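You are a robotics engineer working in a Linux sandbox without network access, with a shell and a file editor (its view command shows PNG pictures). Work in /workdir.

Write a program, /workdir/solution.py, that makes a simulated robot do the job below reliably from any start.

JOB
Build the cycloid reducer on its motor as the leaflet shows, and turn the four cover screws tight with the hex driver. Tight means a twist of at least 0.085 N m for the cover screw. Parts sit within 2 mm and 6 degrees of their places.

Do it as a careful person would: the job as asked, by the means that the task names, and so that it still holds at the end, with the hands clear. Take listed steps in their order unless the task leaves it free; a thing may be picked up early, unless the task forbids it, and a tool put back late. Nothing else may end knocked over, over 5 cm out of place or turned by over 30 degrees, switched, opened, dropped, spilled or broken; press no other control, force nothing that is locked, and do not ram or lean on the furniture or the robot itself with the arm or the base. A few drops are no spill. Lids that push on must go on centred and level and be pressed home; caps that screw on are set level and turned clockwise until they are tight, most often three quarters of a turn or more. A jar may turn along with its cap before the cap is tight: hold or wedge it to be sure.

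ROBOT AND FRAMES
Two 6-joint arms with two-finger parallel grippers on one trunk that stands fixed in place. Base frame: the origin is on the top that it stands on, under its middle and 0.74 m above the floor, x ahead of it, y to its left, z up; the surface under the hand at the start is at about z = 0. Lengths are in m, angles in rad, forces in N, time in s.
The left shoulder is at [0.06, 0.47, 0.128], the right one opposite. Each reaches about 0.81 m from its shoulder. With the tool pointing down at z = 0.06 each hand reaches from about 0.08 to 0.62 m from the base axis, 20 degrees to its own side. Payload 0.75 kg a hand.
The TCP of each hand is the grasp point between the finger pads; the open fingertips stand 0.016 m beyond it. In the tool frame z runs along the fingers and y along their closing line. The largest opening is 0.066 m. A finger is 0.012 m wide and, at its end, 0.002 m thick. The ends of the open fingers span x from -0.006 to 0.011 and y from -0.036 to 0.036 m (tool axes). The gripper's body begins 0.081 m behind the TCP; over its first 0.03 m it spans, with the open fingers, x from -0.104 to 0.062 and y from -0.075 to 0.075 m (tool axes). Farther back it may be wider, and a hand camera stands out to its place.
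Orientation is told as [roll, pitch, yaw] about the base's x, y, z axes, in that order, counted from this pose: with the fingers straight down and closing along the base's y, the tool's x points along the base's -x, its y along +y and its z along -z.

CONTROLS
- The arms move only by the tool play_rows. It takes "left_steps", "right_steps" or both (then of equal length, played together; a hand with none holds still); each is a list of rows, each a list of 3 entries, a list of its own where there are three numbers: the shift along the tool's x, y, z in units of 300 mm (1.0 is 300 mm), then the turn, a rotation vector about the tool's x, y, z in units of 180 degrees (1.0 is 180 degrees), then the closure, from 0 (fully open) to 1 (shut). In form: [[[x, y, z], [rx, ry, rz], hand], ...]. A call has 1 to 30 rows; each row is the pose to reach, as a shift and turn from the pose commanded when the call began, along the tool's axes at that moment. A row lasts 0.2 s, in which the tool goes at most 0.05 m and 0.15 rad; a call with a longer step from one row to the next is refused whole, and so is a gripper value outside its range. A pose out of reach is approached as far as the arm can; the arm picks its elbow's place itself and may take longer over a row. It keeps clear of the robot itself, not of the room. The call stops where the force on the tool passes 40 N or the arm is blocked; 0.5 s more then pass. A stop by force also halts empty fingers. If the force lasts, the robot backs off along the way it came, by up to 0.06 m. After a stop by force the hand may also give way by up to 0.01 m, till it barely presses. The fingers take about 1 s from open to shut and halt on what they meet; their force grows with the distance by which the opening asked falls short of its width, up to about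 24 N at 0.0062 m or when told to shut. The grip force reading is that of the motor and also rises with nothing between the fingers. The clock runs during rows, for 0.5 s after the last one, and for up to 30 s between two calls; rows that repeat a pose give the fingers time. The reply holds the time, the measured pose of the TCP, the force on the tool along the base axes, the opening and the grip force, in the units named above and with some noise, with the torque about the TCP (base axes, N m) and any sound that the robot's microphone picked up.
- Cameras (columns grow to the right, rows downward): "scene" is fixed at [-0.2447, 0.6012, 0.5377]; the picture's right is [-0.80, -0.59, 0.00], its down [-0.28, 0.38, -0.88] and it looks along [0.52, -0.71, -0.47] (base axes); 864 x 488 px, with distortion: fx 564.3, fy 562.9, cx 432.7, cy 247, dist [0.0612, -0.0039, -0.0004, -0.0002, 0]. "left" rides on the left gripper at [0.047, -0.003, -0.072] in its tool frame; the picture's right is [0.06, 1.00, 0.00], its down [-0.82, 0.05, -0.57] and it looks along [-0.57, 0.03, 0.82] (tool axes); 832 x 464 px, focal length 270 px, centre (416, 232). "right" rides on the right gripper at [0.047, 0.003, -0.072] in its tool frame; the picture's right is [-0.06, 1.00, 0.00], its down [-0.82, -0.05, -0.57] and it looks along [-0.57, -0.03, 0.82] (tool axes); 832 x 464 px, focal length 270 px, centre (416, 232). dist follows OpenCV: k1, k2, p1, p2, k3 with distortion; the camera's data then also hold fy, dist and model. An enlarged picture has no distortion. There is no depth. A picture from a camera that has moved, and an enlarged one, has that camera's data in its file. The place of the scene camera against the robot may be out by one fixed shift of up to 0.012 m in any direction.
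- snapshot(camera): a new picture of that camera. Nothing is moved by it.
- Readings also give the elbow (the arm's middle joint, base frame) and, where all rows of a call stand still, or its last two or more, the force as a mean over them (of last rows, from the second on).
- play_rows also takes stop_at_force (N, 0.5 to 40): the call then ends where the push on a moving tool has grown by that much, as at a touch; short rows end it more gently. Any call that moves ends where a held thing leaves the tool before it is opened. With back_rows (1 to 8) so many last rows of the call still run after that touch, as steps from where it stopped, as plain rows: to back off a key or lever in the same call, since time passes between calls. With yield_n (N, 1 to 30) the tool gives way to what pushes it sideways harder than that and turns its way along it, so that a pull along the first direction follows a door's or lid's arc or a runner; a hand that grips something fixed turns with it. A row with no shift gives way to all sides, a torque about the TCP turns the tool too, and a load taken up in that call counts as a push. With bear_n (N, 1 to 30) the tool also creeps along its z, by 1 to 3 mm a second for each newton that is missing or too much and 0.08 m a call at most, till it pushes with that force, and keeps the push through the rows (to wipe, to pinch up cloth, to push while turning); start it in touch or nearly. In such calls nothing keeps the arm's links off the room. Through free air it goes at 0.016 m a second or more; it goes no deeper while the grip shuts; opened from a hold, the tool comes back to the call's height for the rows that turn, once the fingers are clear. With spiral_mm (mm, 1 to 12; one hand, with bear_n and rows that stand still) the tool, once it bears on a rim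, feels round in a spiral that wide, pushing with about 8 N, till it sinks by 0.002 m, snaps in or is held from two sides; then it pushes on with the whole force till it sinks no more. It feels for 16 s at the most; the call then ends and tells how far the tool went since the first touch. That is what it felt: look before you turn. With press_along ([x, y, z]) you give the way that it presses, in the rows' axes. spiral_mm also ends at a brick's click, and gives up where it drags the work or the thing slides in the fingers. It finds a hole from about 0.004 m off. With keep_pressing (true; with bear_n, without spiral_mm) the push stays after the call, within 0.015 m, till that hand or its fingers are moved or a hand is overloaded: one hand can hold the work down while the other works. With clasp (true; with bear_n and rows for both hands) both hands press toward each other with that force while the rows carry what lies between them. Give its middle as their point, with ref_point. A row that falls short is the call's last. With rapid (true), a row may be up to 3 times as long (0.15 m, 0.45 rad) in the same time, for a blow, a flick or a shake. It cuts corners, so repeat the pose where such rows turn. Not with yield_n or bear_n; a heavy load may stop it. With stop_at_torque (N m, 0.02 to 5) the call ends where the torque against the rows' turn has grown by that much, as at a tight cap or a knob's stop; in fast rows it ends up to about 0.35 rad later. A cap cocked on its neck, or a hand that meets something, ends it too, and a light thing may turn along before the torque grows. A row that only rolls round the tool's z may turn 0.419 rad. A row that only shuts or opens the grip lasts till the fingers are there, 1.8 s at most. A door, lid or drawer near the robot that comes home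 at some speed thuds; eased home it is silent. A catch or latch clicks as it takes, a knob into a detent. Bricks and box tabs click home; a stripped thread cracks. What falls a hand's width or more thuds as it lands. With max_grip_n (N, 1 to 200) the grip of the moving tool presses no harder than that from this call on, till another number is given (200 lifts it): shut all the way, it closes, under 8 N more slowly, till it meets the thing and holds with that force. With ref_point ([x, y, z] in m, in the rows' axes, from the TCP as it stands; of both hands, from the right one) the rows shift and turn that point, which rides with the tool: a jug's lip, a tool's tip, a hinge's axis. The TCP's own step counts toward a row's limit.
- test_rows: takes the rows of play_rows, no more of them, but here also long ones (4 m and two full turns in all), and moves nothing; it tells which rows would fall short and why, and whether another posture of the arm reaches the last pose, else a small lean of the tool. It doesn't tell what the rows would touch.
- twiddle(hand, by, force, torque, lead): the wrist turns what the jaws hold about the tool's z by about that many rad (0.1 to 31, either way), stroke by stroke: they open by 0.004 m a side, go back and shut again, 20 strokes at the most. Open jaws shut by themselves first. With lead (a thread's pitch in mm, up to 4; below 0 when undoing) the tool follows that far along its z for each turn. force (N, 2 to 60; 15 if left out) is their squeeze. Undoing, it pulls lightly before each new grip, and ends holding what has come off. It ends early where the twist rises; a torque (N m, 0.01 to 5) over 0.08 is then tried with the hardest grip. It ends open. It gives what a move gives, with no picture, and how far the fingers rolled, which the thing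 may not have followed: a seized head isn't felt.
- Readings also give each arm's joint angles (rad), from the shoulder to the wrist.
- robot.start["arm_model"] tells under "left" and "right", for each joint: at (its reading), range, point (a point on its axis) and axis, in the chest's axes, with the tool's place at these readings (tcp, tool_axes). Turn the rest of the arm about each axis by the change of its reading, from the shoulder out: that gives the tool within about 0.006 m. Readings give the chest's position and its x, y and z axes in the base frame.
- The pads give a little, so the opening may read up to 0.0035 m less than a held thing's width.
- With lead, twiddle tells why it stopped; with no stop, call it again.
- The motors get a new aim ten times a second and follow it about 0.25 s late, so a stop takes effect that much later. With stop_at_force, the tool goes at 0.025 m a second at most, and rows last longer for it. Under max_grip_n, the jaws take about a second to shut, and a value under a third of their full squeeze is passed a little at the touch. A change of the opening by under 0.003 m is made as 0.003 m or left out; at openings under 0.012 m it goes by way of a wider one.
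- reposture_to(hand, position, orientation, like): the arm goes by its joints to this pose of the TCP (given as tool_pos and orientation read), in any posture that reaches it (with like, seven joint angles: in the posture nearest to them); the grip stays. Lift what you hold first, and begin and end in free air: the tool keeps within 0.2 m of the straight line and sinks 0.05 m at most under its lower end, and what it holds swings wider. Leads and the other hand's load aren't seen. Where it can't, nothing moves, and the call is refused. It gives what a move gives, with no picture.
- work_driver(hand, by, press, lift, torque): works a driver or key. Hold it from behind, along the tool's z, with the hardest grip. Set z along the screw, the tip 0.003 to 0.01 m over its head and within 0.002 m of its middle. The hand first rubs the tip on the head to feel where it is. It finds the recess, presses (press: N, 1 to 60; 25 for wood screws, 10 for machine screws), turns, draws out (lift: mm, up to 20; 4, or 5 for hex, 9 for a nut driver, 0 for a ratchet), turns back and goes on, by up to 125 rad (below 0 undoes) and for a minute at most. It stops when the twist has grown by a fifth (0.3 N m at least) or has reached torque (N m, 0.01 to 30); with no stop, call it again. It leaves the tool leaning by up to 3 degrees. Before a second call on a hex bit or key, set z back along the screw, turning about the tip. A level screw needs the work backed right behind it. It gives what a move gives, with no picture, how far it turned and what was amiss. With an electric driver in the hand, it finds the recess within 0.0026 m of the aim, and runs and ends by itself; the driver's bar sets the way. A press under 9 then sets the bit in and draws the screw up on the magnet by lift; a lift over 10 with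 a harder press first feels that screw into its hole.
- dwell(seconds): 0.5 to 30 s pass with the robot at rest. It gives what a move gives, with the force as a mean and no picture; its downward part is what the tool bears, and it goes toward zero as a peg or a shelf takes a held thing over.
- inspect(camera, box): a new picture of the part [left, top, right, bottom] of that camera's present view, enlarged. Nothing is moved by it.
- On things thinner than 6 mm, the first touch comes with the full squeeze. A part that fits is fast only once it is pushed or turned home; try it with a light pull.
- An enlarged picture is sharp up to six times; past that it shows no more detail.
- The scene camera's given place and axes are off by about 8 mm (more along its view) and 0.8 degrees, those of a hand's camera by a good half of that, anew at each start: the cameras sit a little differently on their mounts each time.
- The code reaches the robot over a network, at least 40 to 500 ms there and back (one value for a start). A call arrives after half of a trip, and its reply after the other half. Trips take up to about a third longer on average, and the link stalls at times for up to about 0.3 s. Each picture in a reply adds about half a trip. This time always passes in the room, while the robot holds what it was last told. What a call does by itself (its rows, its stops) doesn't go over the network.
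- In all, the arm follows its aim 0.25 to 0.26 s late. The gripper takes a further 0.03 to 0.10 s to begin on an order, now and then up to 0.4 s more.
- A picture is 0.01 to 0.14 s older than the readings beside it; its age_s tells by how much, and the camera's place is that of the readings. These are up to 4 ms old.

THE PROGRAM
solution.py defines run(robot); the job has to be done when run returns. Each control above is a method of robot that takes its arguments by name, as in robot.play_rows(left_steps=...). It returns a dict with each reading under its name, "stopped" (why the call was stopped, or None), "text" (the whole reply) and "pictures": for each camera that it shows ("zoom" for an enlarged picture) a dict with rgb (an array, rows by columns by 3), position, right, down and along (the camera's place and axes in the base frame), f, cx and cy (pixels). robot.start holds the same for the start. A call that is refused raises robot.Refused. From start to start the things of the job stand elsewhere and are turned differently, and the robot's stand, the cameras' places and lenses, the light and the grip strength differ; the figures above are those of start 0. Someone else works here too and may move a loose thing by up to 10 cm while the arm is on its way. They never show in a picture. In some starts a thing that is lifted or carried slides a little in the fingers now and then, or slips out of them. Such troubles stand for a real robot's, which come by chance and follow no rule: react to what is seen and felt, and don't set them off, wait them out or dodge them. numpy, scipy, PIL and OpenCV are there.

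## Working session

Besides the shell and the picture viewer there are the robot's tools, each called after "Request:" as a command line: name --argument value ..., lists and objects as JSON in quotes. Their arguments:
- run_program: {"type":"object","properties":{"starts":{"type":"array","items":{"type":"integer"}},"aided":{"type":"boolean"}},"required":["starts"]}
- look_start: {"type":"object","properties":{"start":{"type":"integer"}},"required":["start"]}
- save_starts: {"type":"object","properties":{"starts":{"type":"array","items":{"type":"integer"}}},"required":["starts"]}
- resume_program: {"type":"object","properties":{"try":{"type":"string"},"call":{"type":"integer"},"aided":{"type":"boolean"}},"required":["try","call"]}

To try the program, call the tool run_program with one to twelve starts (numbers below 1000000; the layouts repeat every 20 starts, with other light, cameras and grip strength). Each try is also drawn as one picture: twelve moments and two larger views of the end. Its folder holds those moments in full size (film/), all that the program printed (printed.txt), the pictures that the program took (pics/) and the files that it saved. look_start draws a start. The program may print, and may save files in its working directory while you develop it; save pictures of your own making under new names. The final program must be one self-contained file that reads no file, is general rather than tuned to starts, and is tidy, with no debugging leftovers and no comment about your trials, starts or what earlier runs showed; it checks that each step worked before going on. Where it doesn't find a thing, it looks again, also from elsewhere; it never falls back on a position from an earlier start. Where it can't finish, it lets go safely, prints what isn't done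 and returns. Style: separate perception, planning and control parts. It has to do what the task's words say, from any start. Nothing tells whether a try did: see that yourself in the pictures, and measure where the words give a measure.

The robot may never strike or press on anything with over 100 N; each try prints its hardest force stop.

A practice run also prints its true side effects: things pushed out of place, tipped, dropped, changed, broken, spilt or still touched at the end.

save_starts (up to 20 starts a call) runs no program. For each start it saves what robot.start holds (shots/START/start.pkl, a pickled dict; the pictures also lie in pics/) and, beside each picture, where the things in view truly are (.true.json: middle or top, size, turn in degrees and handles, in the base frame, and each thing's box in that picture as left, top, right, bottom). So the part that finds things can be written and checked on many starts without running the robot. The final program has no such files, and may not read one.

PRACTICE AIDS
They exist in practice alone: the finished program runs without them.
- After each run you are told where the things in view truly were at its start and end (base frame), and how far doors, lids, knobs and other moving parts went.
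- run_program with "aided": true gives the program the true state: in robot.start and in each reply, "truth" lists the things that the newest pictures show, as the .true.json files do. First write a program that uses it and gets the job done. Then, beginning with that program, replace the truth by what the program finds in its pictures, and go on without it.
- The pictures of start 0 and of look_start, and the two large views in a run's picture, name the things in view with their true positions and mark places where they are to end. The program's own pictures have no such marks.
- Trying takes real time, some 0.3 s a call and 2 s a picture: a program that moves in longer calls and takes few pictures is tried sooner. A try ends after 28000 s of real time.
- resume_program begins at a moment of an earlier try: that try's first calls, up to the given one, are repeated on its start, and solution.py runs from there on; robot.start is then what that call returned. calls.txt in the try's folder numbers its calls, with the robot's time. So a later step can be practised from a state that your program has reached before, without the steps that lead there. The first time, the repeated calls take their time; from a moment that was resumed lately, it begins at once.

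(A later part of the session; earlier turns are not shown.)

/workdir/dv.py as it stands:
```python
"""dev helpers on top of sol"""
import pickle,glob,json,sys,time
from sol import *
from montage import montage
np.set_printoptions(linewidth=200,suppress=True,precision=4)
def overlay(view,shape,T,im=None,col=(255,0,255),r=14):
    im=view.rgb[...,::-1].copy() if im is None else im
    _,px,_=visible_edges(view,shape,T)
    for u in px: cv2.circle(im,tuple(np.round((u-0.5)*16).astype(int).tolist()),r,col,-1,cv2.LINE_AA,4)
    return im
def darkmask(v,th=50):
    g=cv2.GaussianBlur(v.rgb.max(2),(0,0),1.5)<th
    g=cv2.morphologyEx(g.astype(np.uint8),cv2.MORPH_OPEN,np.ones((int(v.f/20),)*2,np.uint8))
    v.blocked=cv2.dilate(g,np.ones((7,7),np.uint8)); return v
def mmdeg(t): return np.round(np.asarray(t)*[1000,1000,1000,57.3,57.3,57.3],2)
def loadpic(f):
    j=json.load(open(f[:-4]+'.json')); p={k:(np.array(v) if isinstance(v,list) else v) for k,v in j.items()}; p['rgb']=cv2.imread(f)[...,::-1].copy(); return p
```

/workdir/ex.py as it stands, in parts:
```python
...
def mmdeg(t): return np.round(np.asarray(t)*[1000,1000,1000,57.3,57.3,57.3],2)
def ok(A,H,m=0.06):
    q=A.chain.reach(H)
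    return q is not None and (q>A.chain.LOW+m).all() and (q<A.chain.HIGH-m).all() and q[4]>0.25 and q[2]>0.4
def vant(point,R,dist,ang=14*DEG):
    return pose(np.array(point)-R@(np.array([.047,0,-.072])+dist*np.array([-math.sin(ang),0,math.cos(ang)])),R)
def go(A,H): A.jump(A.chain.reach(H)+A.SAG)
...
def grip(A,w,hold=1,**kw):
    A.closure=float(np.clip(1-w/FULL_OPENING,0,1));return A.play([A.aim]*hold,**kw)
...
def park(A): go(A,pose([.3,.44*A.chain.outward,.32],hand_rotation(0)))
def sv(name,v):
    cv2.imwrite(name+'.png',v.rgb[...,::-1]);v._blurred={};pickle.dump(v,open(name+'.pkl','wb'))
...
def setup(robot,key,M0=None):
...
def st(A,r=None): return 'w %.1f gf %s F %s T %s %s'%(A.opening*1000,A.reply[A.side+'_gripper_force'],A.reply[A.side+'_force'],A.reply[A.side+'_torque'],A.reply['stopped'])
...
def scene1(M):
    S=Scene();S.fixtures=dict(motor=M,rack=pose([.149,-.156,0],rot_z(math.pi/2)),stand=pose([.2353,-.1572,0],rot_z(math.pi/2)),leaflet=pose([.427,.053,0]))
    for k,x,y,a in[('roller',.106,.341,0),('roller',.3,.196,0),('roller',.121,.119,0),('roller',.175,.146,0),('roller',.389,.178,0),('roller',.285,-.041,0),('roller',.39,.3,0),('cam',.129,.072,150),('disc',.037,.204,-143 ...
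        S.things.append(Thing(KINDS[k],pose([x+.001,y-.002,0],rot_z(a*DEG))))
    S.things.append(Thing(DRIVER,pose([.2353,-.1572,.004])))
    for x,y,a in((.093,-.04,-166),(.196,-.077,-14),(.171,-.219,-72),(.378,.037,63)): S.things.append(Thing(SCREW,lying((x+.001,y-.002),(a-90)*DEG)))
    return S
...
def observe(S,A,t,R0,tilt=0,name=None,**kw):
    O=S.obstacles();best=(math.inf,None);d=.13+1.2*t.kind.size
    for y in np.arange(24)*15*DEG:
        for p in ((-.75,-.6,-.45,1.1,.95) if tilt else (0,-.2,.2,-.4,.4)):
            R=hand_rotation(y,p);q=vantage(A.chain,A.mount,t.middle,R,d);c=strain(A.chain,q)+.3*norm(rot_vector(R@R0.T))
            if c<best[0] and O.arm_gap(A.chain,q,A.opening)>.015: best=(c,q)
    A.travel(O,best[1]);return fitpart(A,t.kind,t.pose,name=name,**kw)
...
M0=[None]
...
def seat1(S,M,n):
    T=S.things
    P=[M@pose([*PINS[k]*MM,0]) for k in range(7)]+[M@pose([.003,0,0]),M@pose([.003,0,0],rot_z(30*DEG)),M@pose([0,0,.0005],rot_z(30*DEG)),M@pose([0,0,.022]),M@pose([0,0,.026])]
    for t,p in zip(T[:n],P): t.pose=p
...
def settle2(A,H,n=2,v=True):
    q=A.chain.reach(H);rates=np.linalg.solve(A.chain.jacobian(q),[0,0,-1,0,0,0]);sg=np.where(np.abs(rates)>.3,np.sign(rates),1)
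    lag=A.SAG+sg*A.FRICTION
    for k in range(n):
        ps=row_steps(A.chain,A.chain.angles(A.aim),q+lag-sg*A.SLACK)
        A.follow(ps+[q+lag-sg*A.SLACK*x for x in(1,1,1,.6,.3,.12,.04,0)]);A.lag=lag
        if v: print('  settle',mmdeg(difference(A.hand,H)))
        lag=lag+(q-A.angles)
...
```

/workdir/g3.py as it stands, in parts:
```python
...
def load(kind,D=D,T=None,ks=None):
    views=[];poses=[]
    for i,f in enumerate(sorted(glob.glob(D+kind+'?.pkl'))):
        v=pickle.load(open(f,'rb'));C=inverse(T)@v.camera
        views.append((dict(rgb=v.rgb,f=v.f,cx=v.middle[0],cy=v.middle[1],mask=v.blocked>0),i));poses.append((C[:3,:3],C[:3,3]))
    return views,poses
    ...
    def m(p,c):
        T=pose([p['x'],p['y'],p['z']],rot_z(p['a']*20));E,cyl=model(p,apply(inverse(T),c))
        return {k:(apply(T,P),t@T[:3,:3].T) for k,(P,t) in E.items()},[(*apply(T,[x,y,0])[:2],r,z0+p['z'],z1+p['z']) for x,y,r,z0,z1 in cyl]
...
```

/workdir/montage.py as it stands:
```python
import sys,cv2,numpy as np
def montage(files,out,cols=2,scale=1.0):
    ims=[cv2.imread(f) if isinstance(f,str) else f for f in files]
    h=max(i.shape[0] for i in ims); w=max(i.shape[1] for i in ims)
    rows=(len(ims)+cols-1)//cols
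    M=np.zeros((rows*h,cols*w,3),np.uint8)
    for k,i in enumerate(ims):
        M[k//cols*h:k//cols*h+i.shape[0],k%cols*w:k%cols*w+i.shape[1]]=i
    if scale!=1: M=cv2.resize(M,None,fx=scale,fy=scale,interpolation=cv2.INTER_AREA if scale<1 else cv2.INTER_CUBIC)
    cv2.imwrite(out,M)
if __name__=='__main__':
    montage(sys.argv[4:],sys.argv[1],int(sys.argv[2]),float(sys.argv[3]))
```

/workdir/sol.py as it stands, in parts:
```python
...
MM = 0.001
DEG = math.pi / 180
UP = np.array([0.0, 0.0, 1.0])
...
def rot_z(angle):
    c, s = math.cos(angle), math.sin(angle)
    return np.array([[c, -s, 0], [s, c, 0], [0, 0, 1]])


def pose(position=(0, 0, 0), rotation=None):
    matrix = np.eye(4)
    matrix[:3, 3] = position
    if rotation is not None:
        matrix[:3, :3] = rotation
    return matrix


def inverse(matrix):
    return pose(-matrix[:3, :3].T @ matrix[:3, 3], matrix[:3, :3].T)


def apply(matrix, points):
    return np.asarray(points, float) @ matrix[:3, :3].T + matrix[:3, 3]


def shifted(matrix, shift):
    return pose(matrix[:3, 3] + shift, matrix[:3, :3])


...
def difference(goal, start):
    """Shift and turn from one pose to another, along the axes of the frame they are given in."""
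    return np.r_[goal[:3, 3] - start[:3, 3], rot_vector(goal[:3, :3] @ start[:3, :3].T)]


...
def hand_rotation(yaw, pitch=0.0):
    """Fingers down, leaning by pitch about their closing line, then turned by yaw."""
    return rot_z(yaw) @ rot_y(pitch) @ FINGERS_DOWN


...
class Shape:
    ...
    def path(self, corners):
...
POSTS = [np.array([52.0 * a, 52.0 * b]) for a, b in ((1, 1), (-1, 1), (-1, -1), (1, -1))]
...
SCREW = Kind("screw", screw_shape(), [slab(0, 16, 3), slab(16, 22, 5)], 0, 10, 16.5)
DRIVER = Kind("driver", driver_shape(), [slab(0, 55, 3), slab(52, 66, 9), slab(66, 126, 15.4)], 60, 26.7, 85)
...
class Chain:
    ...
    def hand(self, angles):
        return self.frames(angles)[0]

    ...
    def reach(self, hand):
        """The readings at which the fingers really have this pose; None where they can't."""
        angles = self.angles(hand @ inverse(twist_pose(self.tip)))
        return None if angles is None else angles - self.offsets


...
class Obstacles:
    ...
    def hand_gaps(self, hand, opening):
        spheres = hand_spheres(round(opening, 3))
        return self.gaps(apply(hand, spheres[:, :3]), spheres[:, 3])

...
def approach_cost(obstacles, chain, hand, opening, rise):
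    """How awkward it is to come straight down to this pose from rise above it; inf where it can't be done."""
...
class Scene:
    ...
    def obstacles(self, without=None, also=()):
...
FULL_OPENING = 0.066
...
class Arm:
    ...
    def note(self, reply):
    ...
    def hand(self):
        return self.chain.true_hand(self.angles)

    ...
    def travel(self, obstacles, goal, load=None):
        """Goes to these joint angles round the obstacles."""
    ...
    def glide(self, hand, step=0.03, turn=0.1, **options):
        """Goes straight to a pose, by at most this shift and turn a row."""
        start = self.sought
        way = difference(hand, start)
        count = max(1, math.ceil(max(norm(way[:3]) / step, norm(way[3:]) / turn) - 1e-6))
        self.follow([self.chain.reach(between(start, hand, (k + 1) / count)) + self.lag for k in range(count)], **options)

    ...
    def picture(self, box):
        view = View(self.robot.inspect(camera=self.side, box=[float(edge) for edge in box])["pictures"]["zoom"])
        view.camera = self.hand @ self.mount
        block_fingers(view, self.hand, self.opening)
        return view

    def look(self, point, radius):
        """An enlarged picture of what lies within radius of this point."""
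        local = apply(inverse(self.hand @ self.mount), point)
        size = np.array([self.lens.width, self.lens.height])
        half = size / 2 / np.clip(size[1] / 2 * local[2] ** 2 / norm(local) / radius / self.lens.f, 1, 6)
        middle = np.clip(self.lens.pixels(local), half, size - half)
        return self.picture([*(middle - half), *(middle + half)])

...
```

Request:
resume_program --try "026_start1" --call 405

```text
start 1: the program ran to its end; ended at 501 s after 35 calls; force stops 0; side effects: none; picture: runs/027_start1/film.png
truly, at the start (base frame, m): ring roller middle [0.106, 0.341, 0.008], turned -65.0 degrees; ring roller middle [0.3, 0.196, 0.008], turned 143.0 degrees; ring roller middle [0.121, 0.119, 0.008], turned 72.0 degrees; ring roller middle [0.175, 0.146, 0.008], turned -127.0 degrees; ring roller middle [0.389, 0.178, 0.008], turned 81.0 degrees; ring roller middle [0.285, -0.041, 0.008], turned -165.0 degrees; ring roller middle [0.39, 0.3, 0.008], turned 36.0 degrees; eccentric cam middle [0.129, 0.072, 0.009], turned 150.0 degrees; cycloid disc middle [0.037, 0.204, 0.009], turned -173.0 degrees; output flange middle [0.221, 0.356, 0.025], turned 56.0 degrees; output bearing middle [0.353, -0.18, 0.006], turned 85.0 degrees; reducer cover middle [0.37, -0.313, 0.01], turned -113.0 degrees; cover screw middle [0.093, -0.04, 0.004], turned -166.0 degrees; cover screw middle [0.196, -0.077, 0.004], turned -14.0 degrees; cover screw middle [0.171, -0.219, 0.004], turned -72.0 degrees; cover screw middle [0.378, 0.037, 0.004], turned 63.0 degrees
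truly, at the end (base frame, m): ring roller middle [0.27, 0.026, 0.068], turned -15.0 degrees; ring roller middle [0.313, 0.08, 0.068], turned 97.0 degrees; ring roller middle [0.289, 0.109, 0.068], turned -112.0 degrees; ring roller middle [0.251, 0.109, 0.068], turned 63.0 degrees; ring roller middle [0.236, 0.042, 0.068], turned -9.0 degrees; cycloid disc middle [0.27, 0.067, 0.069], turned -151.0 degrees; output flange middle [0.27, 0.07, 0.086], turned 28.0 degrees; output bearing middle [0.27, 0.07, 0.088], turned 112.0 degrees; reducer cover middle [0.269, 0.069, 0.096], turned -90.0 degrees; cover screw middle [0.093, -0.04, 0.004], turned -166.0 degrees; cover screw middle [0.196, -0.077, 0.004], turned -14.0 degrees; cover screw middle [0.171, -0.219, 0.004], turned -72.0 degrees; cover screw middle [0.218, 0.122, 0.094], turned -62.0 degrees; stubby hex driver middle [0.235, -0.155, 0.067], turned -90.0 degrees; leaflet middle [0.519, 0.064, 0.133], turned -91.0 degrees
  settle [ 1.8  -0.32 -1.61  0.11 -0.35  0.07]
  settle [ 0.3   0.18  1.09 -0.17 -0.17 -0.08]
6 [-0.09 -0.11  6.38 -0.17 -0.18 -0.08] w 8.7 gf 33.4 F [1.9, 0.2, 3.1] T [0.19, 0.13, -0.22] None
4 [-0.29  0.    4.66 -0.12  0.   -0.05] w 8.7 gf 33.2 F [0.9, 0.3, 2.5] T [0.15, 0.14, -0.22] None
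2 [-0.18 -0.09  3.26 -0.16 -0.18 -0.08] w 8.7 gf 33.3 F [2.6, -0.2, 4.4] T [0.14, 0.18, -0.21] None
0 [-0.47  0.12  0.95 -0.14 -0.07 -0.12] w 8.7 gf 32.5 F [2.5, -1.7, 3.5] T [0.16, 0.14, -0.2] None
-2 [-0.67  0.13 -0.16 -0.22 -0.09 -0.15] w 8.7 gf 32.8 F [1.7, -0.8, 3.6] T [0.15, 0.19, -0.15] None
-4 [-0.86  0.24 -2.47 -0.14 -0.08 -0.12] w 8.7 gf 33.2 F [2.1, -1.4, 4.1] T [0.14, 0.16, -0.16] None
-6 [-0.85  0.25 -4.18 -0.21 -0.1  -0.15] w 8.7 gf 33.4 F [2.0, -0.9, 3.7] T [0.14, 0.22, -0.16] None
-8 [-1.15  0.26 -5.99 -0.15  0.03 -0.18] w 8.7 gf 33.3 F [-0.4, 0.0, 3.9] T [0.07, 0.19, -0.16] None
-10 [-0.44 -0.34 -7.89 -0.28 -0.12 -0.13] w 8.7 gf 33.1 F [2.7, -2.0, 4.7] T [0.1, 0.22, -0.15] None
0.6390532544378699 [  1.08  -1.44 -11.44  -0.7    0.32   0.  ]
0.5988372093023255 [  0.68   0.01 -10.94  -2.6    1.12  -0.  ]
```

```bash
cd /workdir
tail -1 runs/027_start1/calls.txt; python3 montage.py v/m.png 2 0.8 runs/027_start1/d8.png runs/027_start1/open.png runs/027_start1/e0.png runs/027_start1/e1.png
cat > solution.py <<'E'
import sys
sys.path.insert(0,'/workdir')
from ex import *
def run(robot):
    L,R,M=setup(robot,1,(.27,.07));S=scene1(M);M0[0]=M;T=S.things;seat1(S,M,12)
    A=L;P=M@pose([*POSTS[2]*MM,.023]);Rh=hand_rotation(-.8)
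    H=pose(P[:3,3]+.0175*UP-Rh@[0,0,.017],Rh)
    go(A,shifted(H,.03*UP));A.grip(.02);settle2(A,shifted(H,.008*UP),2);A.glide(H,.002);print(mmdeg(difference(A.hand,H)))
    for i in range(4):
        t0=A.reply['time'];r=A.note(robot.twiddle(hand='left',by=4*math.pi,lead=1,force=8));print([l for l in r['text'].split('\n') if not l.startswith(('stops so far','time','left_','right_','chest'))],r['time']-t0,mmdeg(difference(A.hand,H)),st(A))
        v=A.look(P[:3,3]+.019*UP,.02);sv('t%d'%i,v);print([ (t['middle'],t['turn']) if 'turn' in t else t for t in robot.snapshot(camera='left').get('truth',[]) if 'screw' in t['name'] and t['middle'][2]>.05])
E
```

```text
440 501.2 s inspect
```

Request:
resume_program --try "027_start1" --call 440 --aided true

```text
start 1: the program crashed; ended at 572 s after 11 calls; force stops 0; side effects: none; picture: runs/028_start1/film.png
truly, at the start (base frame, m): ring roller middle [0.106, 0.341, 0.008], turned -65.0 degrees; ring roller middle [0.3, 0.196, 0.008], turned 143.0 degrees; ring roller middle [0.121, 0.119, 0.008], turned 72.0 degrees; ring roller middle [0.175, 0.146, 0.008], turned -127.0 degrees; ring roller middle [0.389, 0.178, 0.008], turned 81.0 degrees; ring roller middle [0.285, -0.041, 0.008], turned -165.0 degrees; ring roller middle [0.39, 0.3, 0.008], turned 36.0 degrees; eccentric cam middle [0.129, 0.072, 0.009], turned 150.0 degrees; cycloid disc middle [0.037, 0.204, 0.009], turned -173.0 degrees; output flange middle [0.221, 0.356, 0.025], turned 56.0 degrees; output bearing middle [0.353, -0.18, 0.006], turned 85.0 degrees; reducer cover middle [0.37, -0.313, 0.01], turned -113.0 degrees; cover screw middle [0.093, -0.04, 0.004], turned -166.0 degrees; cover screw middle [0.196, -0.077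, 0.004], turned -14.0 degrees; cover screw middle [0.171, -0.219, 0.004], turned -72.0 degrees; cover screw middle [0.378, 0.037, 0.004], turned 63.0 degrees
truly, at the end (base frame, m): ring roller middle [0.27, 0.026, 0.068], turned -15.0 degrees; ring roller middle [0.313, 0.08, 0.068], turned 97.0 degrees; ring roller middle [0.251, 0.109, 0.068], turned 63.0 degrees; ring roller middle [0.227, 0.079, 0.068], turned -166.0 degrees; ring roller middle [0.236, 0.042, 0.068], turned -9.0 degrees; cycloid disc middle [0.27, 0.067, 0.069], turned -151.0 degrees; output flange middle [0.27, 0.07, 0.086], turned 28.0 degrees; output bearing middle [0.27, 0.07, 0.088], turned 112.0 degrees; reducer cover middle [0.269, 0.069, 0.096], turned -90.0 degrees; cover screw middle [0.093, -0.04, 0.004], turned -166.0 degrees; cover screw middle [0.196, -0.077, 0.004], turned -14.0 degrees; cover screw middle [0.171, -0.219, 0.004], turned -72.0 degrees; cover screw middle [0.218, 0.122, 0.093], turned -124.0 degrees; stubby hex driver middle [0.235, -0.155, 0.067], turned -90.0 degrees; leaflet middle [0.519, 0.064, 0.133], turned -91.0 degrees
  settle [ 0.93 -0.54  1.15 -0.4  -0.02 -0.06]
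  settle [-0.1  -0.54 -0.9   0.16 -0.05  0.11]
[-0.39 -0.23 -0.79  0.16 -0.05  0.12]
['fingers rolled: 7.61', 'strokes: 9'] 60.200000000000045 [  -1.33    0.56   -0.57    0.46    2.32 -169.63] w 16.3 gf 0.1 F [3.5, -6.7, 1.7] T [0.27, 0.18, 0.06] None
Traceback (most recent call last):
  File "solution.py", line 11, in run
    v=A.look(P[:3,3]+.019*UP,.02);sv('t%d'%i,v);print([ (t['middle'],t['turn']) if 'turn' in t else t for t in robot.snapshot(camera='left').get('truth',[]) if 'screw' in t['name'] and t['middle'][2]>.05])
                                                                                                                                                                                         ~^^^^^^^^^^
KeyError: 'middle'
```

View /workdir/v/m.png

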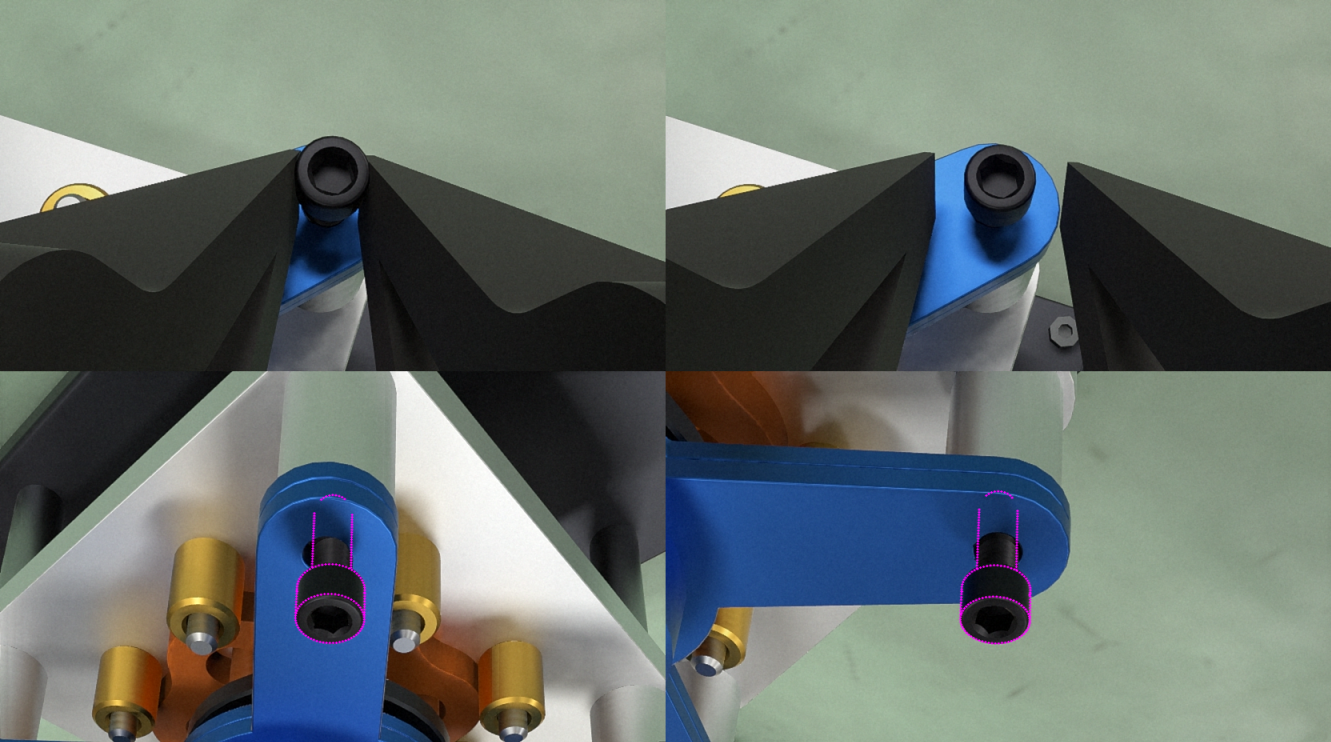

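```bash
cd /workdir
cat >> ex.py <<'E'
def driver_grasp(yaw,lean,h=.088):
    R=hand_rotation(yaw,-lean);return pose(h*UP-R@[.002,0,.004],R)
def TX(r): return [l for l in r['text'].split('\n') if not l.startswith(('stops so far','time','left_','right_','chest'))]
def screws(robot,side='left'):
    return [{k:v for k,v in t.items() if k not in('box','size','name')} for t in robot.snapshot(camera=side).get('truth',[]) if 'screw' in t['name'] and t.get('middle',t.get('top'))[2]>.05]
E
cat > solution.py <<'E'
import sys
sys.path.insert(0,'/workdir')
from ex import *
def run(robot):
    L,R,M=setup(robot,1,(.27,.07));S=scene1(M);M0[0]=M;T=S.things;seat1(S,M,12)
    print([t for t in robot.snapshot(camera='left')['truth'] if 'screw' in t['name'] or 'middle' not in t])
    park(L);A=R;t=T[12];O=S.obstacles(t)
    c=[(approach_cost(O,A.chain,t.pose@driver_grasp(y*DEG,35*DEG),.045,.06),y) for y in range(0,360,60)];print(c)
    G=driver_grasp(min(c)[1]*DEG,35*DEG);A.grip(FULL_OPENING)
    f=observe(S,A,t,(t.pose@G)[:3,:3],True,name='dr_a',yaws=np.arange(-2,3)*.1);print('  seen %.2f'%f.share,mmdeg(difference(f.pose,t.pose)));t.pose=f.pose
    H=t.pose@G;A.travel(S.obstacles(),A.chain.reach(shifted(H,.06*UP)));A.grip(.045);settle2(A,shifted(H,.03*UP),2);A.glide(H,.005);print(mmdeg(difference(A.hand,H)))
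    A.grip(0);print('shut',mmdeg(difference(A.hand,H)),st(A));held=inverse(A.hand)@t.pose
    A.glide(shifted(H,.07*UP),.01);print(mmdeg(difference(A.hand,H)),st(A))
    H=pose([.25,-.03,.14],rot_z(0))@inverse(held);A.travel(O,A.chain.reach(H),apply(held,DRIVER.points))
    v=A.picture([0,0,832,464]);sv('own',v);sv('own_tip',A.look((A.hand@held)[:3,3]+.02*UP,.04))
    tip=(A.hand@held)[:3,3];pickle.dump((held,A.hand),open('/workdir/v/heldd.pkl','wb'))
    for k,(y,p) in enumerate(((-1.2,-.95),(-1.7,-.95),(-.7,-.95))):
        Hl=vant(tip+.005*UP,hand_rotation(y,p),.13);print(ok(L,Hl),L.chain.reach(Hl),S.obstacles().hand_gaps(Hl,.066).min())
        if ok(L,Hl) and S.obstacles().hand_gaps(Hl,.066).min()>.005:
            L.travel(S.obstacles(),L.chain.reach(Hl));sv('tip%d'%k,L.look(tip+.005*UP,.015));sv('all%d'%k,L.look(tip+.05*UP,.08));break
E
```

```text
(no output)
```

Request:
resume_program --try "027_start1" --call 440 --aided true

```text
start 1: the program crashed; ended at 522 s after 16 calls; force stops 0; side effects: cy driver is still touched; picture: runs/029_start1/film.png
truly, at the start (base frame, m): ring roller middle [0.106, 0.341, 0.008], turned -65.0 degrees; ring roller middle [0.3, 0.196, 0.008], turned 143.0 degrees; ring roller middle [0.121, 0.119, 0.008], turned 72.0 degrees; ring roller middle [0.175, 0.146, 0.008], turned -127.0 degrees; ring roller middle [0.389, 0.178, 0.008], turned 81.0 degrees; ring roller middle [0.285, -0.041, 0.008], turned -165.0 degrees; ring roller middle [0.39, 0.3, 0.008], turned 36.0 degrees; eccentric cam middle [0.129, 0.072, 0.009], turned 150.0 degrees; cycloid disc middle [0.037, 0.204, 0.009], turned -173.0 degrees; output flange middle [0.221, 0.356, 0.025], turned 56.0 degrees; output bearing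 middle [0.353, -0.18, 0.006], turned 85.0 degrees; reducer cover middle [0.37, -0.313, 0.01], turned -113.0 degrees; cover screw middle [0.093, -0.04, 0.004], turned -166.0 degrees; cover screw middle [0.196, -0.077, 0.004], turned -14.0 degrees; cover screw middle [0.171, -0.219, 0.004], turned -72.0 degrees; cover screw middle [0.378, 0.037, 0.004], turned 63.0 degrees
truly, at the end (base frame, m): ring roller middle [0.27, 0.026, 0.068], turned -15.0 degrees; ring roller middle [0.313, 0.08, 0.068], turned 97.0 degrees; ring roller middle [0.289, 0.109, 0.068], turned -112.0 degrees; ring roller middle [0.227, 0.079, 0.068], turned -166.0 degrees; ring roller middle [0.236, 0.042, 0.068], turned -9.0 degrees; cycloid disc middle [0.27, 0.067, 0.069], turned -151.0 degrees; output flange middle [0.27, 0.07, 0.086], turned 28.0 degrees; output bearing middle [0.27, 0.07, 0.088], turned 112.0 degrees; reducer cover middle [0.269, 0.069, 0.096], turned -90.0 degrees; cover screw middle [0.093, -0.04, 0.004], turned -166.0 degrees; cover screw middle [0.171, -0.219, 0.004], turned -72.0 degrees; cover screw middle [0.218, 0.122, 0.094], turned -62.0 degrees; stubby hex driver middle [0.232, -0.156, 0.125], turned -90.0 degrees; leaflet middle [0.519, 0.064, 0.133], turned -91.0 degrees
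022], 'yaw': -166.0, 'tilt': 81, 'foot_top_z': [-0.004, 0.012]}, {'name': 'cover screw', 'centre': [0.196, -0.077, 0.004], 'size': [0.01, 0.01, 0.022], 'yaw': -14.0, 'tilt': 81, 'foot_top_z': [-0.004, 0.012]}, {'name': 'cover screw', 'centre': [0.171, -0.219, 0.004], 'size': [0.01, 0.01, 0.022], 'yaw': -72.0, 'tilt': 81, 'foot_top_z': [-0.004, 0.012]}, {'name': 'cover screw', 'centre': [0.218, 0.122, 0.094], 'size': [0.01, 0.01, 0.022], 'yaw': -62.0, 'tilt': 0, 'foot_top_z': [0.083, 0.105]}, {'name': 'stubby hex driver', 'centre': [0.235, -0.155, 0.067], 'size': [0.027, 0.031, 0.126], 'yaw': -90.0, 'tilt': 0, 'foot_top_z': [0.004, 0.13]}, {'name': 'leaflet', 'centre': [0.519, 0.064, 0.133], 'size': [0.42, 0.193, 0.265], 'yaw': -91.0, 'tilt': 0, 'foot_top_z': [0.0, 0.265]}]
[(np.float64(0.07019613348167997), 0), (np.float64(0.3805131323671012), 60), (np.float64(0.07669423717130984), 120), (np.float64(0.048127801037411926), 180), (inf, 240), (np.float64(0.04309849080780694), 300)]
  seen 0.81 [-0.16 -1.01 -0.8  -0.22 -0.02 -0.44]
  settle [ 0.39  0.55  0.28  0.36 -0.15 -0.23]
  settle [ 0.29 -0.24 -0.11 -0.01  0.04  0.17]
[-1.04  0.54 -0.17 -0.04  0.06  0.32]
shut [-1.54  0.54 -0.98 -0.03  0.06  0.21] w 25.8 gf 33.2 F [-0.2, 0.0, 4.9] T [0.18, -0.16, 0.12] None
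[-2.33  0.31 56.8  -1.66  0.98 -0.17] w 25.8 gf 32.9 F [0.2, 0.6, -5.4] T [0.21, 0.11, 0.0] None
Traceback (most recent call last):
  File "solution.py", line 14, in run
    H=pose([.25,-.03,.14],rot_z(0))@inverse(held);A.travel(O,A.chain.reach(H),apply(held,DRIVER.points))
                                                  ~~~~~~~~^^^^^^^^^^^^^^^^^^^^^^^^^^^^^^^^^^^^^^^^^^^^^^
  File "/workdir/sol.py", line 994, in travel
    corners = plan_route(obstacles, self.chain, self.angles, goal, self.opening, load)
  File "/workdir/sol.py", line 812, in plan_route
    ends = [(chain.hand(end)[:3, 3], obstacles.arm_gap(chain, end, opening, load)) for end in (start, goal)]
             ~~~~~~~~~~^^^^^
  File "/workdir/sol.py", line 658, in hand
    return self.frames(angles)[0]
           ~~~~~~~~~~~^^^^^^^^
  File "/workdir/sol.py", line 646, in frames
    q = np.asarray(angles) * self.signs
        ~~~~~~~~~~~~~~~~~~~^~~~~~~~~~~~
TypeError: unsupported operand type(s) for *: 'NoneType' and 'int'
```

```bash
cd /workdir && sed -i "s/t.get('middle',t.get('top'))\[2\]>.05/t['centre'][2]>.05/" ex.py && python3 - <<'E'
s=open('solution.py').read()
s=s.replace("    print([t for t in robot.snapshot(camera='left')['truth'] if 'screw' in t['name'] or 'middle' not in t])\n","")
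s=s.replace("min(c)[1]*DEG","0").replace("A.glide(shifted(H,.07*UP),.01)","A.glide(shifted(H,.08*UP),.01)").replace("pose([.25,-.03,.14],rot_z(0))","pose([.2,-.02,.14],rot_z(1.2))")
open('solution.py','w').write(s)
E
```

```text
(no output)
```

Request:
resume_program --try "027_start1" --call 440 --aided true

```text
start 1: the program ran to its end; ended at 530 s after 21 calls; force stops 0; side effects: cy driver is still touched; picture: runs/030_start1/film.png
truly, at the start (base frame, m): ring roller middle [0.106, 0.341, 0.008], turned -65.0 degrees; ring roller middle [0.3, 0.196, 0.008], turned 143.0 degrees; ring roller middle [0.121, 0.119, 0.008], turned 72.0 degrees; ring roller middle [0.175, 0.146, 0.008], turned -127.0 degrees; ring roller middle [0.389, 0.178, 0.008], turned 81.0 degrees; ring roller middle [0.285, -0.041, 0.008], turned -165.0 degrees; ring roller middle [0.39, 0.3, 0.008], turned 36.0 degrees; eccentric cam middle [0.129, 0.072, 0.009], turned 150.0 degrees; cycloid disc middle [0.037, 0.204, 0.009], turned -173.0 degrees; output flange middle [0.221, 0.356, 0.025], turned 56.0 degrees; output bearing middle [0.353, -0.18, 0.006], turned 85.0 degrees; reducer cover middle [0.37, -0.313, 0.01], turned -113.0 degrees; cover screw middle [0.093, -0.04, 0.004], turned -166.0 degrees; cover screw middle [0.196, -0.077, 0.004], turned -14.0 degrees; cover screw middle [0.171, -0.219, 0.004], turned -72.0 degrees; cover screw middle [0.378, 0.037, 0.004], turned 63.0 degrees
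truly, at the end (base frame, m): ring roller middle [0.27, 0.026, 0.068], turned -15.0 degrees; ring roller middle [0.305, 0.042, 0.068], turned 129.0 degrees; ring roller middle [0.313, 0.08, 0.068], turned 97.0 degrees; ring roller middle [0.289, 0.109, 0.068], turned -112.0 degrees; ring roller middle [0.227, 0.079, 0.068], turned -166.0 degrees; ring roller middle [0.236, 0.042, 0.068], turned -9.0 degrees; cycloid disc middle [0.27, 0.067, 0.069], turned -151.0 degrees; output flange middle [0.27, 0.07, 0.086], turned 28.0 degrees; output bearing middle [0.27, 0.07, 0.088], turned 112.0 degrees; reducer cover middle [0.269, 0.069, 0.096], turned -90.0 degrees; cover screw middle [0.093, -0.04, 0.004], turned -166.0 degrees; cover screw middle [0.171, -0.219, 0.004], turned -72.0 degrees; cover screw middle [0.218, 0.122, 0.094], turned -62.0 degrees; stubby hex driver middle [0.198, -0.021, 0.206], turned -20.0 degrees; leaflet middle [0.519, 0.064, 0.133], turned -91.0 degrees
[(np.float64(0.07019613348167997), 0), (np.float64(0.3805131323671012), 60), (np.float64(0.07669423717130984), 120), (np.float64(0.048127801037411926), 180), (inf, 240), (np.float64(0.04309849080780694), 300)]
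  seen 0.77 [ 0.38  0.45 -0.64  0.02 -0.05 -0.46]
  settle [ 0.93  0.52  1.55  0.42  0.16 -0.15]
  settle [-0.56 -0.94 -0.42  0.1   0.01 -0.36]
[-2.    0.22 -0.95  0.21  0.08 -0.13]
shut [-2.02  0.26 -2.13 -0.24 -0.13  0.38] w 25.8 gf 32.6 F [0.4, 1.2, 5.5] T [-0.02, 0.15, -0.07] None
[-1.58 -0.43 68.33 -1.7  -0.    0.16] w 25.8 gf 33.2 F [0.3, 1.0, -5.9] T [0.18, -0.09, 0.13] None
True [ 1.35 -0.05  2.05 -0.6   0.27  0.62] 0.05
```

```bash
cd /workdir && python3 montage.py v/m.png 2 1 runs/030_start1/own.png runs/030_start1/own_tip.png runs/030_start1/tip0.png runs/030_start1/all0.png; tail -1 runs/030_start1/calls.txt
```

```text
461 529.8 s inspect
```

View /workdir/v/m.png

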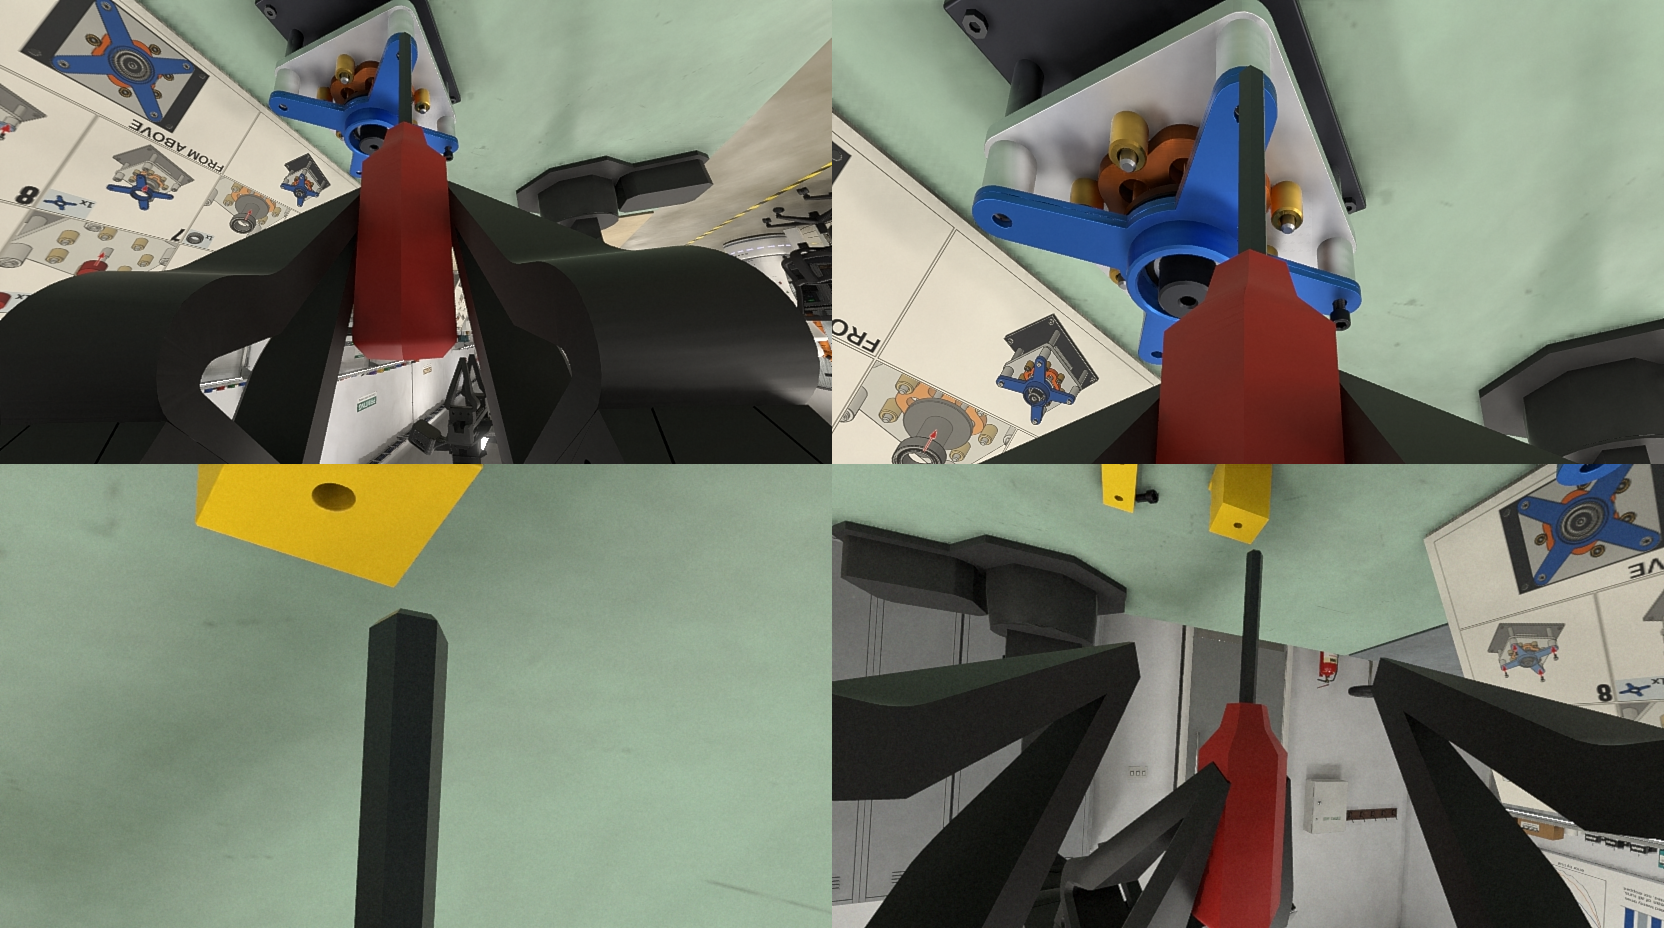

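```bash
cd /workdir && sed -n 1,60p g3.py | cut -c1-220; cat > g7.py <<'E'
from dv import *
v=pickle.load(open('runs/030_start1/own.pkl','rb'));held,hand=pickle.load(open('v/heldd.pkl','rb'))
ims=[]
for n in('d8','open'):
    im=cv2.imread('runs/027_start1/%s.png'%n);c=im[140:300,330:500].astype(np.float32);ims.append(cv2.resize(np.clip((c/255)**.55*1.5,0,1)*255,None,fx=5,fy=5,interpolation=cv2.INTER_CUBIC))
cv2.imwrite('v/m.png',cv2.hconcat(ims))
v=pickle.load(open('runs/027_start1/open.pkl','rb'));print(v.f,v.camera[:3,3])
E
python3 g7.py
```

```text
from dv import *
import geo
from geo import circle,sil,line,fit,draw
D='runs/012_start1/'
def load(kind,D=D,T=None,ks=None):
    views=[];poses=[]
    for i,f in enumerate(sorted(glob.glob(D+kind+'?.pkl'))):
        v=pickle.load(open(f,'rb'));C=inverse(T)@v.camera
        views.append((dict(rgb=v.rgb,f=v.f,cx=v.middle[0],cy=v.middle[1],mask=v.blocked>0),i));poses.append((C[:3,:3],C[:3,3]))
    return views,poses
def placed(model):
    def m(p,c):
        T=pose([p['x'],p['y'],p['z']],rot_z(p['a']*20));E,cyl=model(p,apply(inverse(T),c))
        return {k:(apply(T,P),t@T[:3,:3].T) for k,(P,t) in E.items()},[(*apply(T,[x,y,0])[:2],r,z0+p['z'],z1+p['z']) for x,y,r,z0,z1 in cyl]
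    return m
def run(kind,model,par,free,T,pre=(4,3,2),post=(1.5,1,.7,.5,.4,.3),D=D):
    views,poses=load(kind,D,T);par={k:v/1000 for k,v in dict(dict(x=0,y=0,z=0,a=0,piv=10),**par).items()};m=placed(model)
    par,poses=fit(views,poses,m,par,['x','y','a'],pre,verbose=False)
    par,poses=fit(views,poses,m,par,['x','y','z','a']+free,post)
    montage([draw(v,poses[i],m,par) for v,i in views][-4:],'v/fit_%s.png'%kind,2,.9)
    return par
def disc(p,c):
    t=np.linspace(0,2*np.pi,200,endpoint=False)
    def prof(t):
        x=p['R']*np.cos(t)+p['e']*np.cos(7*t);y=p['R']*np.sin(t)+p['e']*np.sin(7*t)
        dx=-p['R']*np.sin(t)-7*p['e']*np.sin(7*t);dy=p['R']*np.cos(t)+7*p['e']*np.cos(7*t);n=np.hypot(dx,dy)
        return np.c_[x-p['rr']*dy/n,y+p['rr']*dx/n,np.full(len(t),p['h'])],np.c_[dx/n,dy/n,0*n]
    E={'prof':prof(t)};P,T=prof(t);P=P*[1,1,0];E['foot']=(P,T)
    for k in range(6): E['hole#%d'%k]=circle(*(p['Rh']*level(k*np.pi/3)[:2]),p['rh'],p['h'],24)
    E['hubo']=circle(0,0,p['ro'],p['H']-p['c']);E['hubi']=circle(0,0,p['ri'],p['H']-p['ci']);E['hubs']=sil(0,0,p['ro'],p['h'],p['H']-.001,c);E['hubf']=circle(0,0,p['ro'],p['h'])
    return E,[(0,0,p['ro']-.0001,0,p['H']-.0015),(0,0,.0335,0,p['h']-1e-4)]+[(*(.03*level(k*np.pi/3)[:2]),.009,0,p['h']-1e-4) for k in range(6)]
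def flange(p,c):
    E={'pt':circle(0,0,p['R'],p['z1'],80),'pb':circle(0,0,p['R'],p['z0'],80),'ps':sil(0,0,p['R'],p['z0'],p['z1'],c,4),'ss':sil(0,0,p['r'],p['z1'],p['H']-.001,c,14),'st':circle(0,0,p['r'],p['H']-p['c']),'st2':circle(0,0,p
    cyl=[(0,0,p['R'],p['z0'],p['z1']),(0,0,p['r'],p['z1'],p['H']-p['c'])]
    for k in range(6):
        x,y=p['Rp']*level(k*np.pi/3)[:2];E['pin#%d'%k]=sil(x,y,p['rp'],.001,p['z0'],c,12);cyl.append((x,y,p['rp'],0,p['z0']))
    return E,cyl
def cover(p,c):
    E={'ho':circle(0,0,p['ro'],p['H']-p['c'],60),'hi':circle(0,0,p['ri'],p['H'],60),'hs':sil(0,0,p['ro'],p['h'],p['H']-.001,c)};cyl=[(0,0,p['ro']-1e-4,0,p['H']-.0015)]
    for k in range(4):
        R=rot_z(k*np.pi/2+np.pi/4)
        def add(n,e): E['%s#%d'%(n,k)]=(e[0]@R.T,e[1]@R.T)
        add('hole',circle(p['L'],0,p['rh'],p['h'],20));add('end',circle(p['L'],0,p['w'],p['h'],16,-1.5,1.5));add('web',circle(0,0,p['rw'],p['h'],10,.45,1.12))
        add('sa',line([.03,p['w'],p['h']],[p['L'],p['w'],p['h']]));add('sb',line([.03,-p['w'],p['h']],[p['L'],-p['w'],p['h']]))
    return E,cyl
def bearing(p,c):
    return {'o':circle(0,0,p['R'],p['H']-p['c'],60),'a':circle(0,0,p['ra'],p['H'],60),'b':circle(0,0,p['rb'],p['H'],60),'i':circle(0,0,p['r'],p['H']-p['c'],60),'s':sil(0,0,p['R'],.001,p['H']-.001,c),'f':circle(0,0,p['R']
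def roller(p,c):
    return {'o':circle(0,0,p['R'],p['H']-p['c']),'a':circle(0,0,p['R']-p['c'],p['H']),'b':circle(0,0,p['rb'],p['H']),'i':circle(0,0,p['r'],p['H']-p['ci']),'s':sil(0,0,p['R'],.001,p['H']-.001,c),'f':circle(0,0,p['R'],p['c
if __name__=='__main__':
    tr=pickle.load(open(D+'truth.pkl','rb'))
    def T(k,a=0): return pose([*tr[k]['centre'][:2],0.0015],rot_z((tr[k]['yaw']+a)*DEG))
    for k in sys.argv[1:]:
        print(k)
        if k=='disc': run(k,disc,dict(R=44,e=3,rr=7.5,h=9,H=17,c=.5,ci=.5,ro=16,ri=12.5,Rh=24,rh=6.5),'e rr h ro ri Rh rh c ci'.split(),T(k,30))
        if k=='flange': run(k,flange,dict(R=30,z0=18,z1=23,H=50,r=12.5,c=1,rh=4,Rp=24,rp=3),'R z0 z1 r c rh Rp rp'.split(),T(k,float(30)))
        if k=='cover': run(k,cover,dict(ro=25,ri=21.3,H=20,h=6,c=.5,L=73.5,rh=3.3,w=10,rw=28),'ro ri h c L rh w rw'.split(),T(k))
        if k=='bearing': run(k,bearing,dict(R=21,H=12,c=.6,ra=18.3,rb=15.3,r=12.7),'R c ra rb r'.split(),T(k))
        if k=='roller': run(k,roller,dict(R=6.75,H=16,c=1,rb=4.3,r=3.3,ci=1),'R c rb r ci'.split(),T(k),post=(.7,.5,.4,.3,.2))
782.2 [0.2545 0.1264 0.1834][ WARN:0@0.249] global loadsave.cpp:1063 imwrite_ Unsupported depth image for selected encoder is fallbacked to CV_8U.
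```

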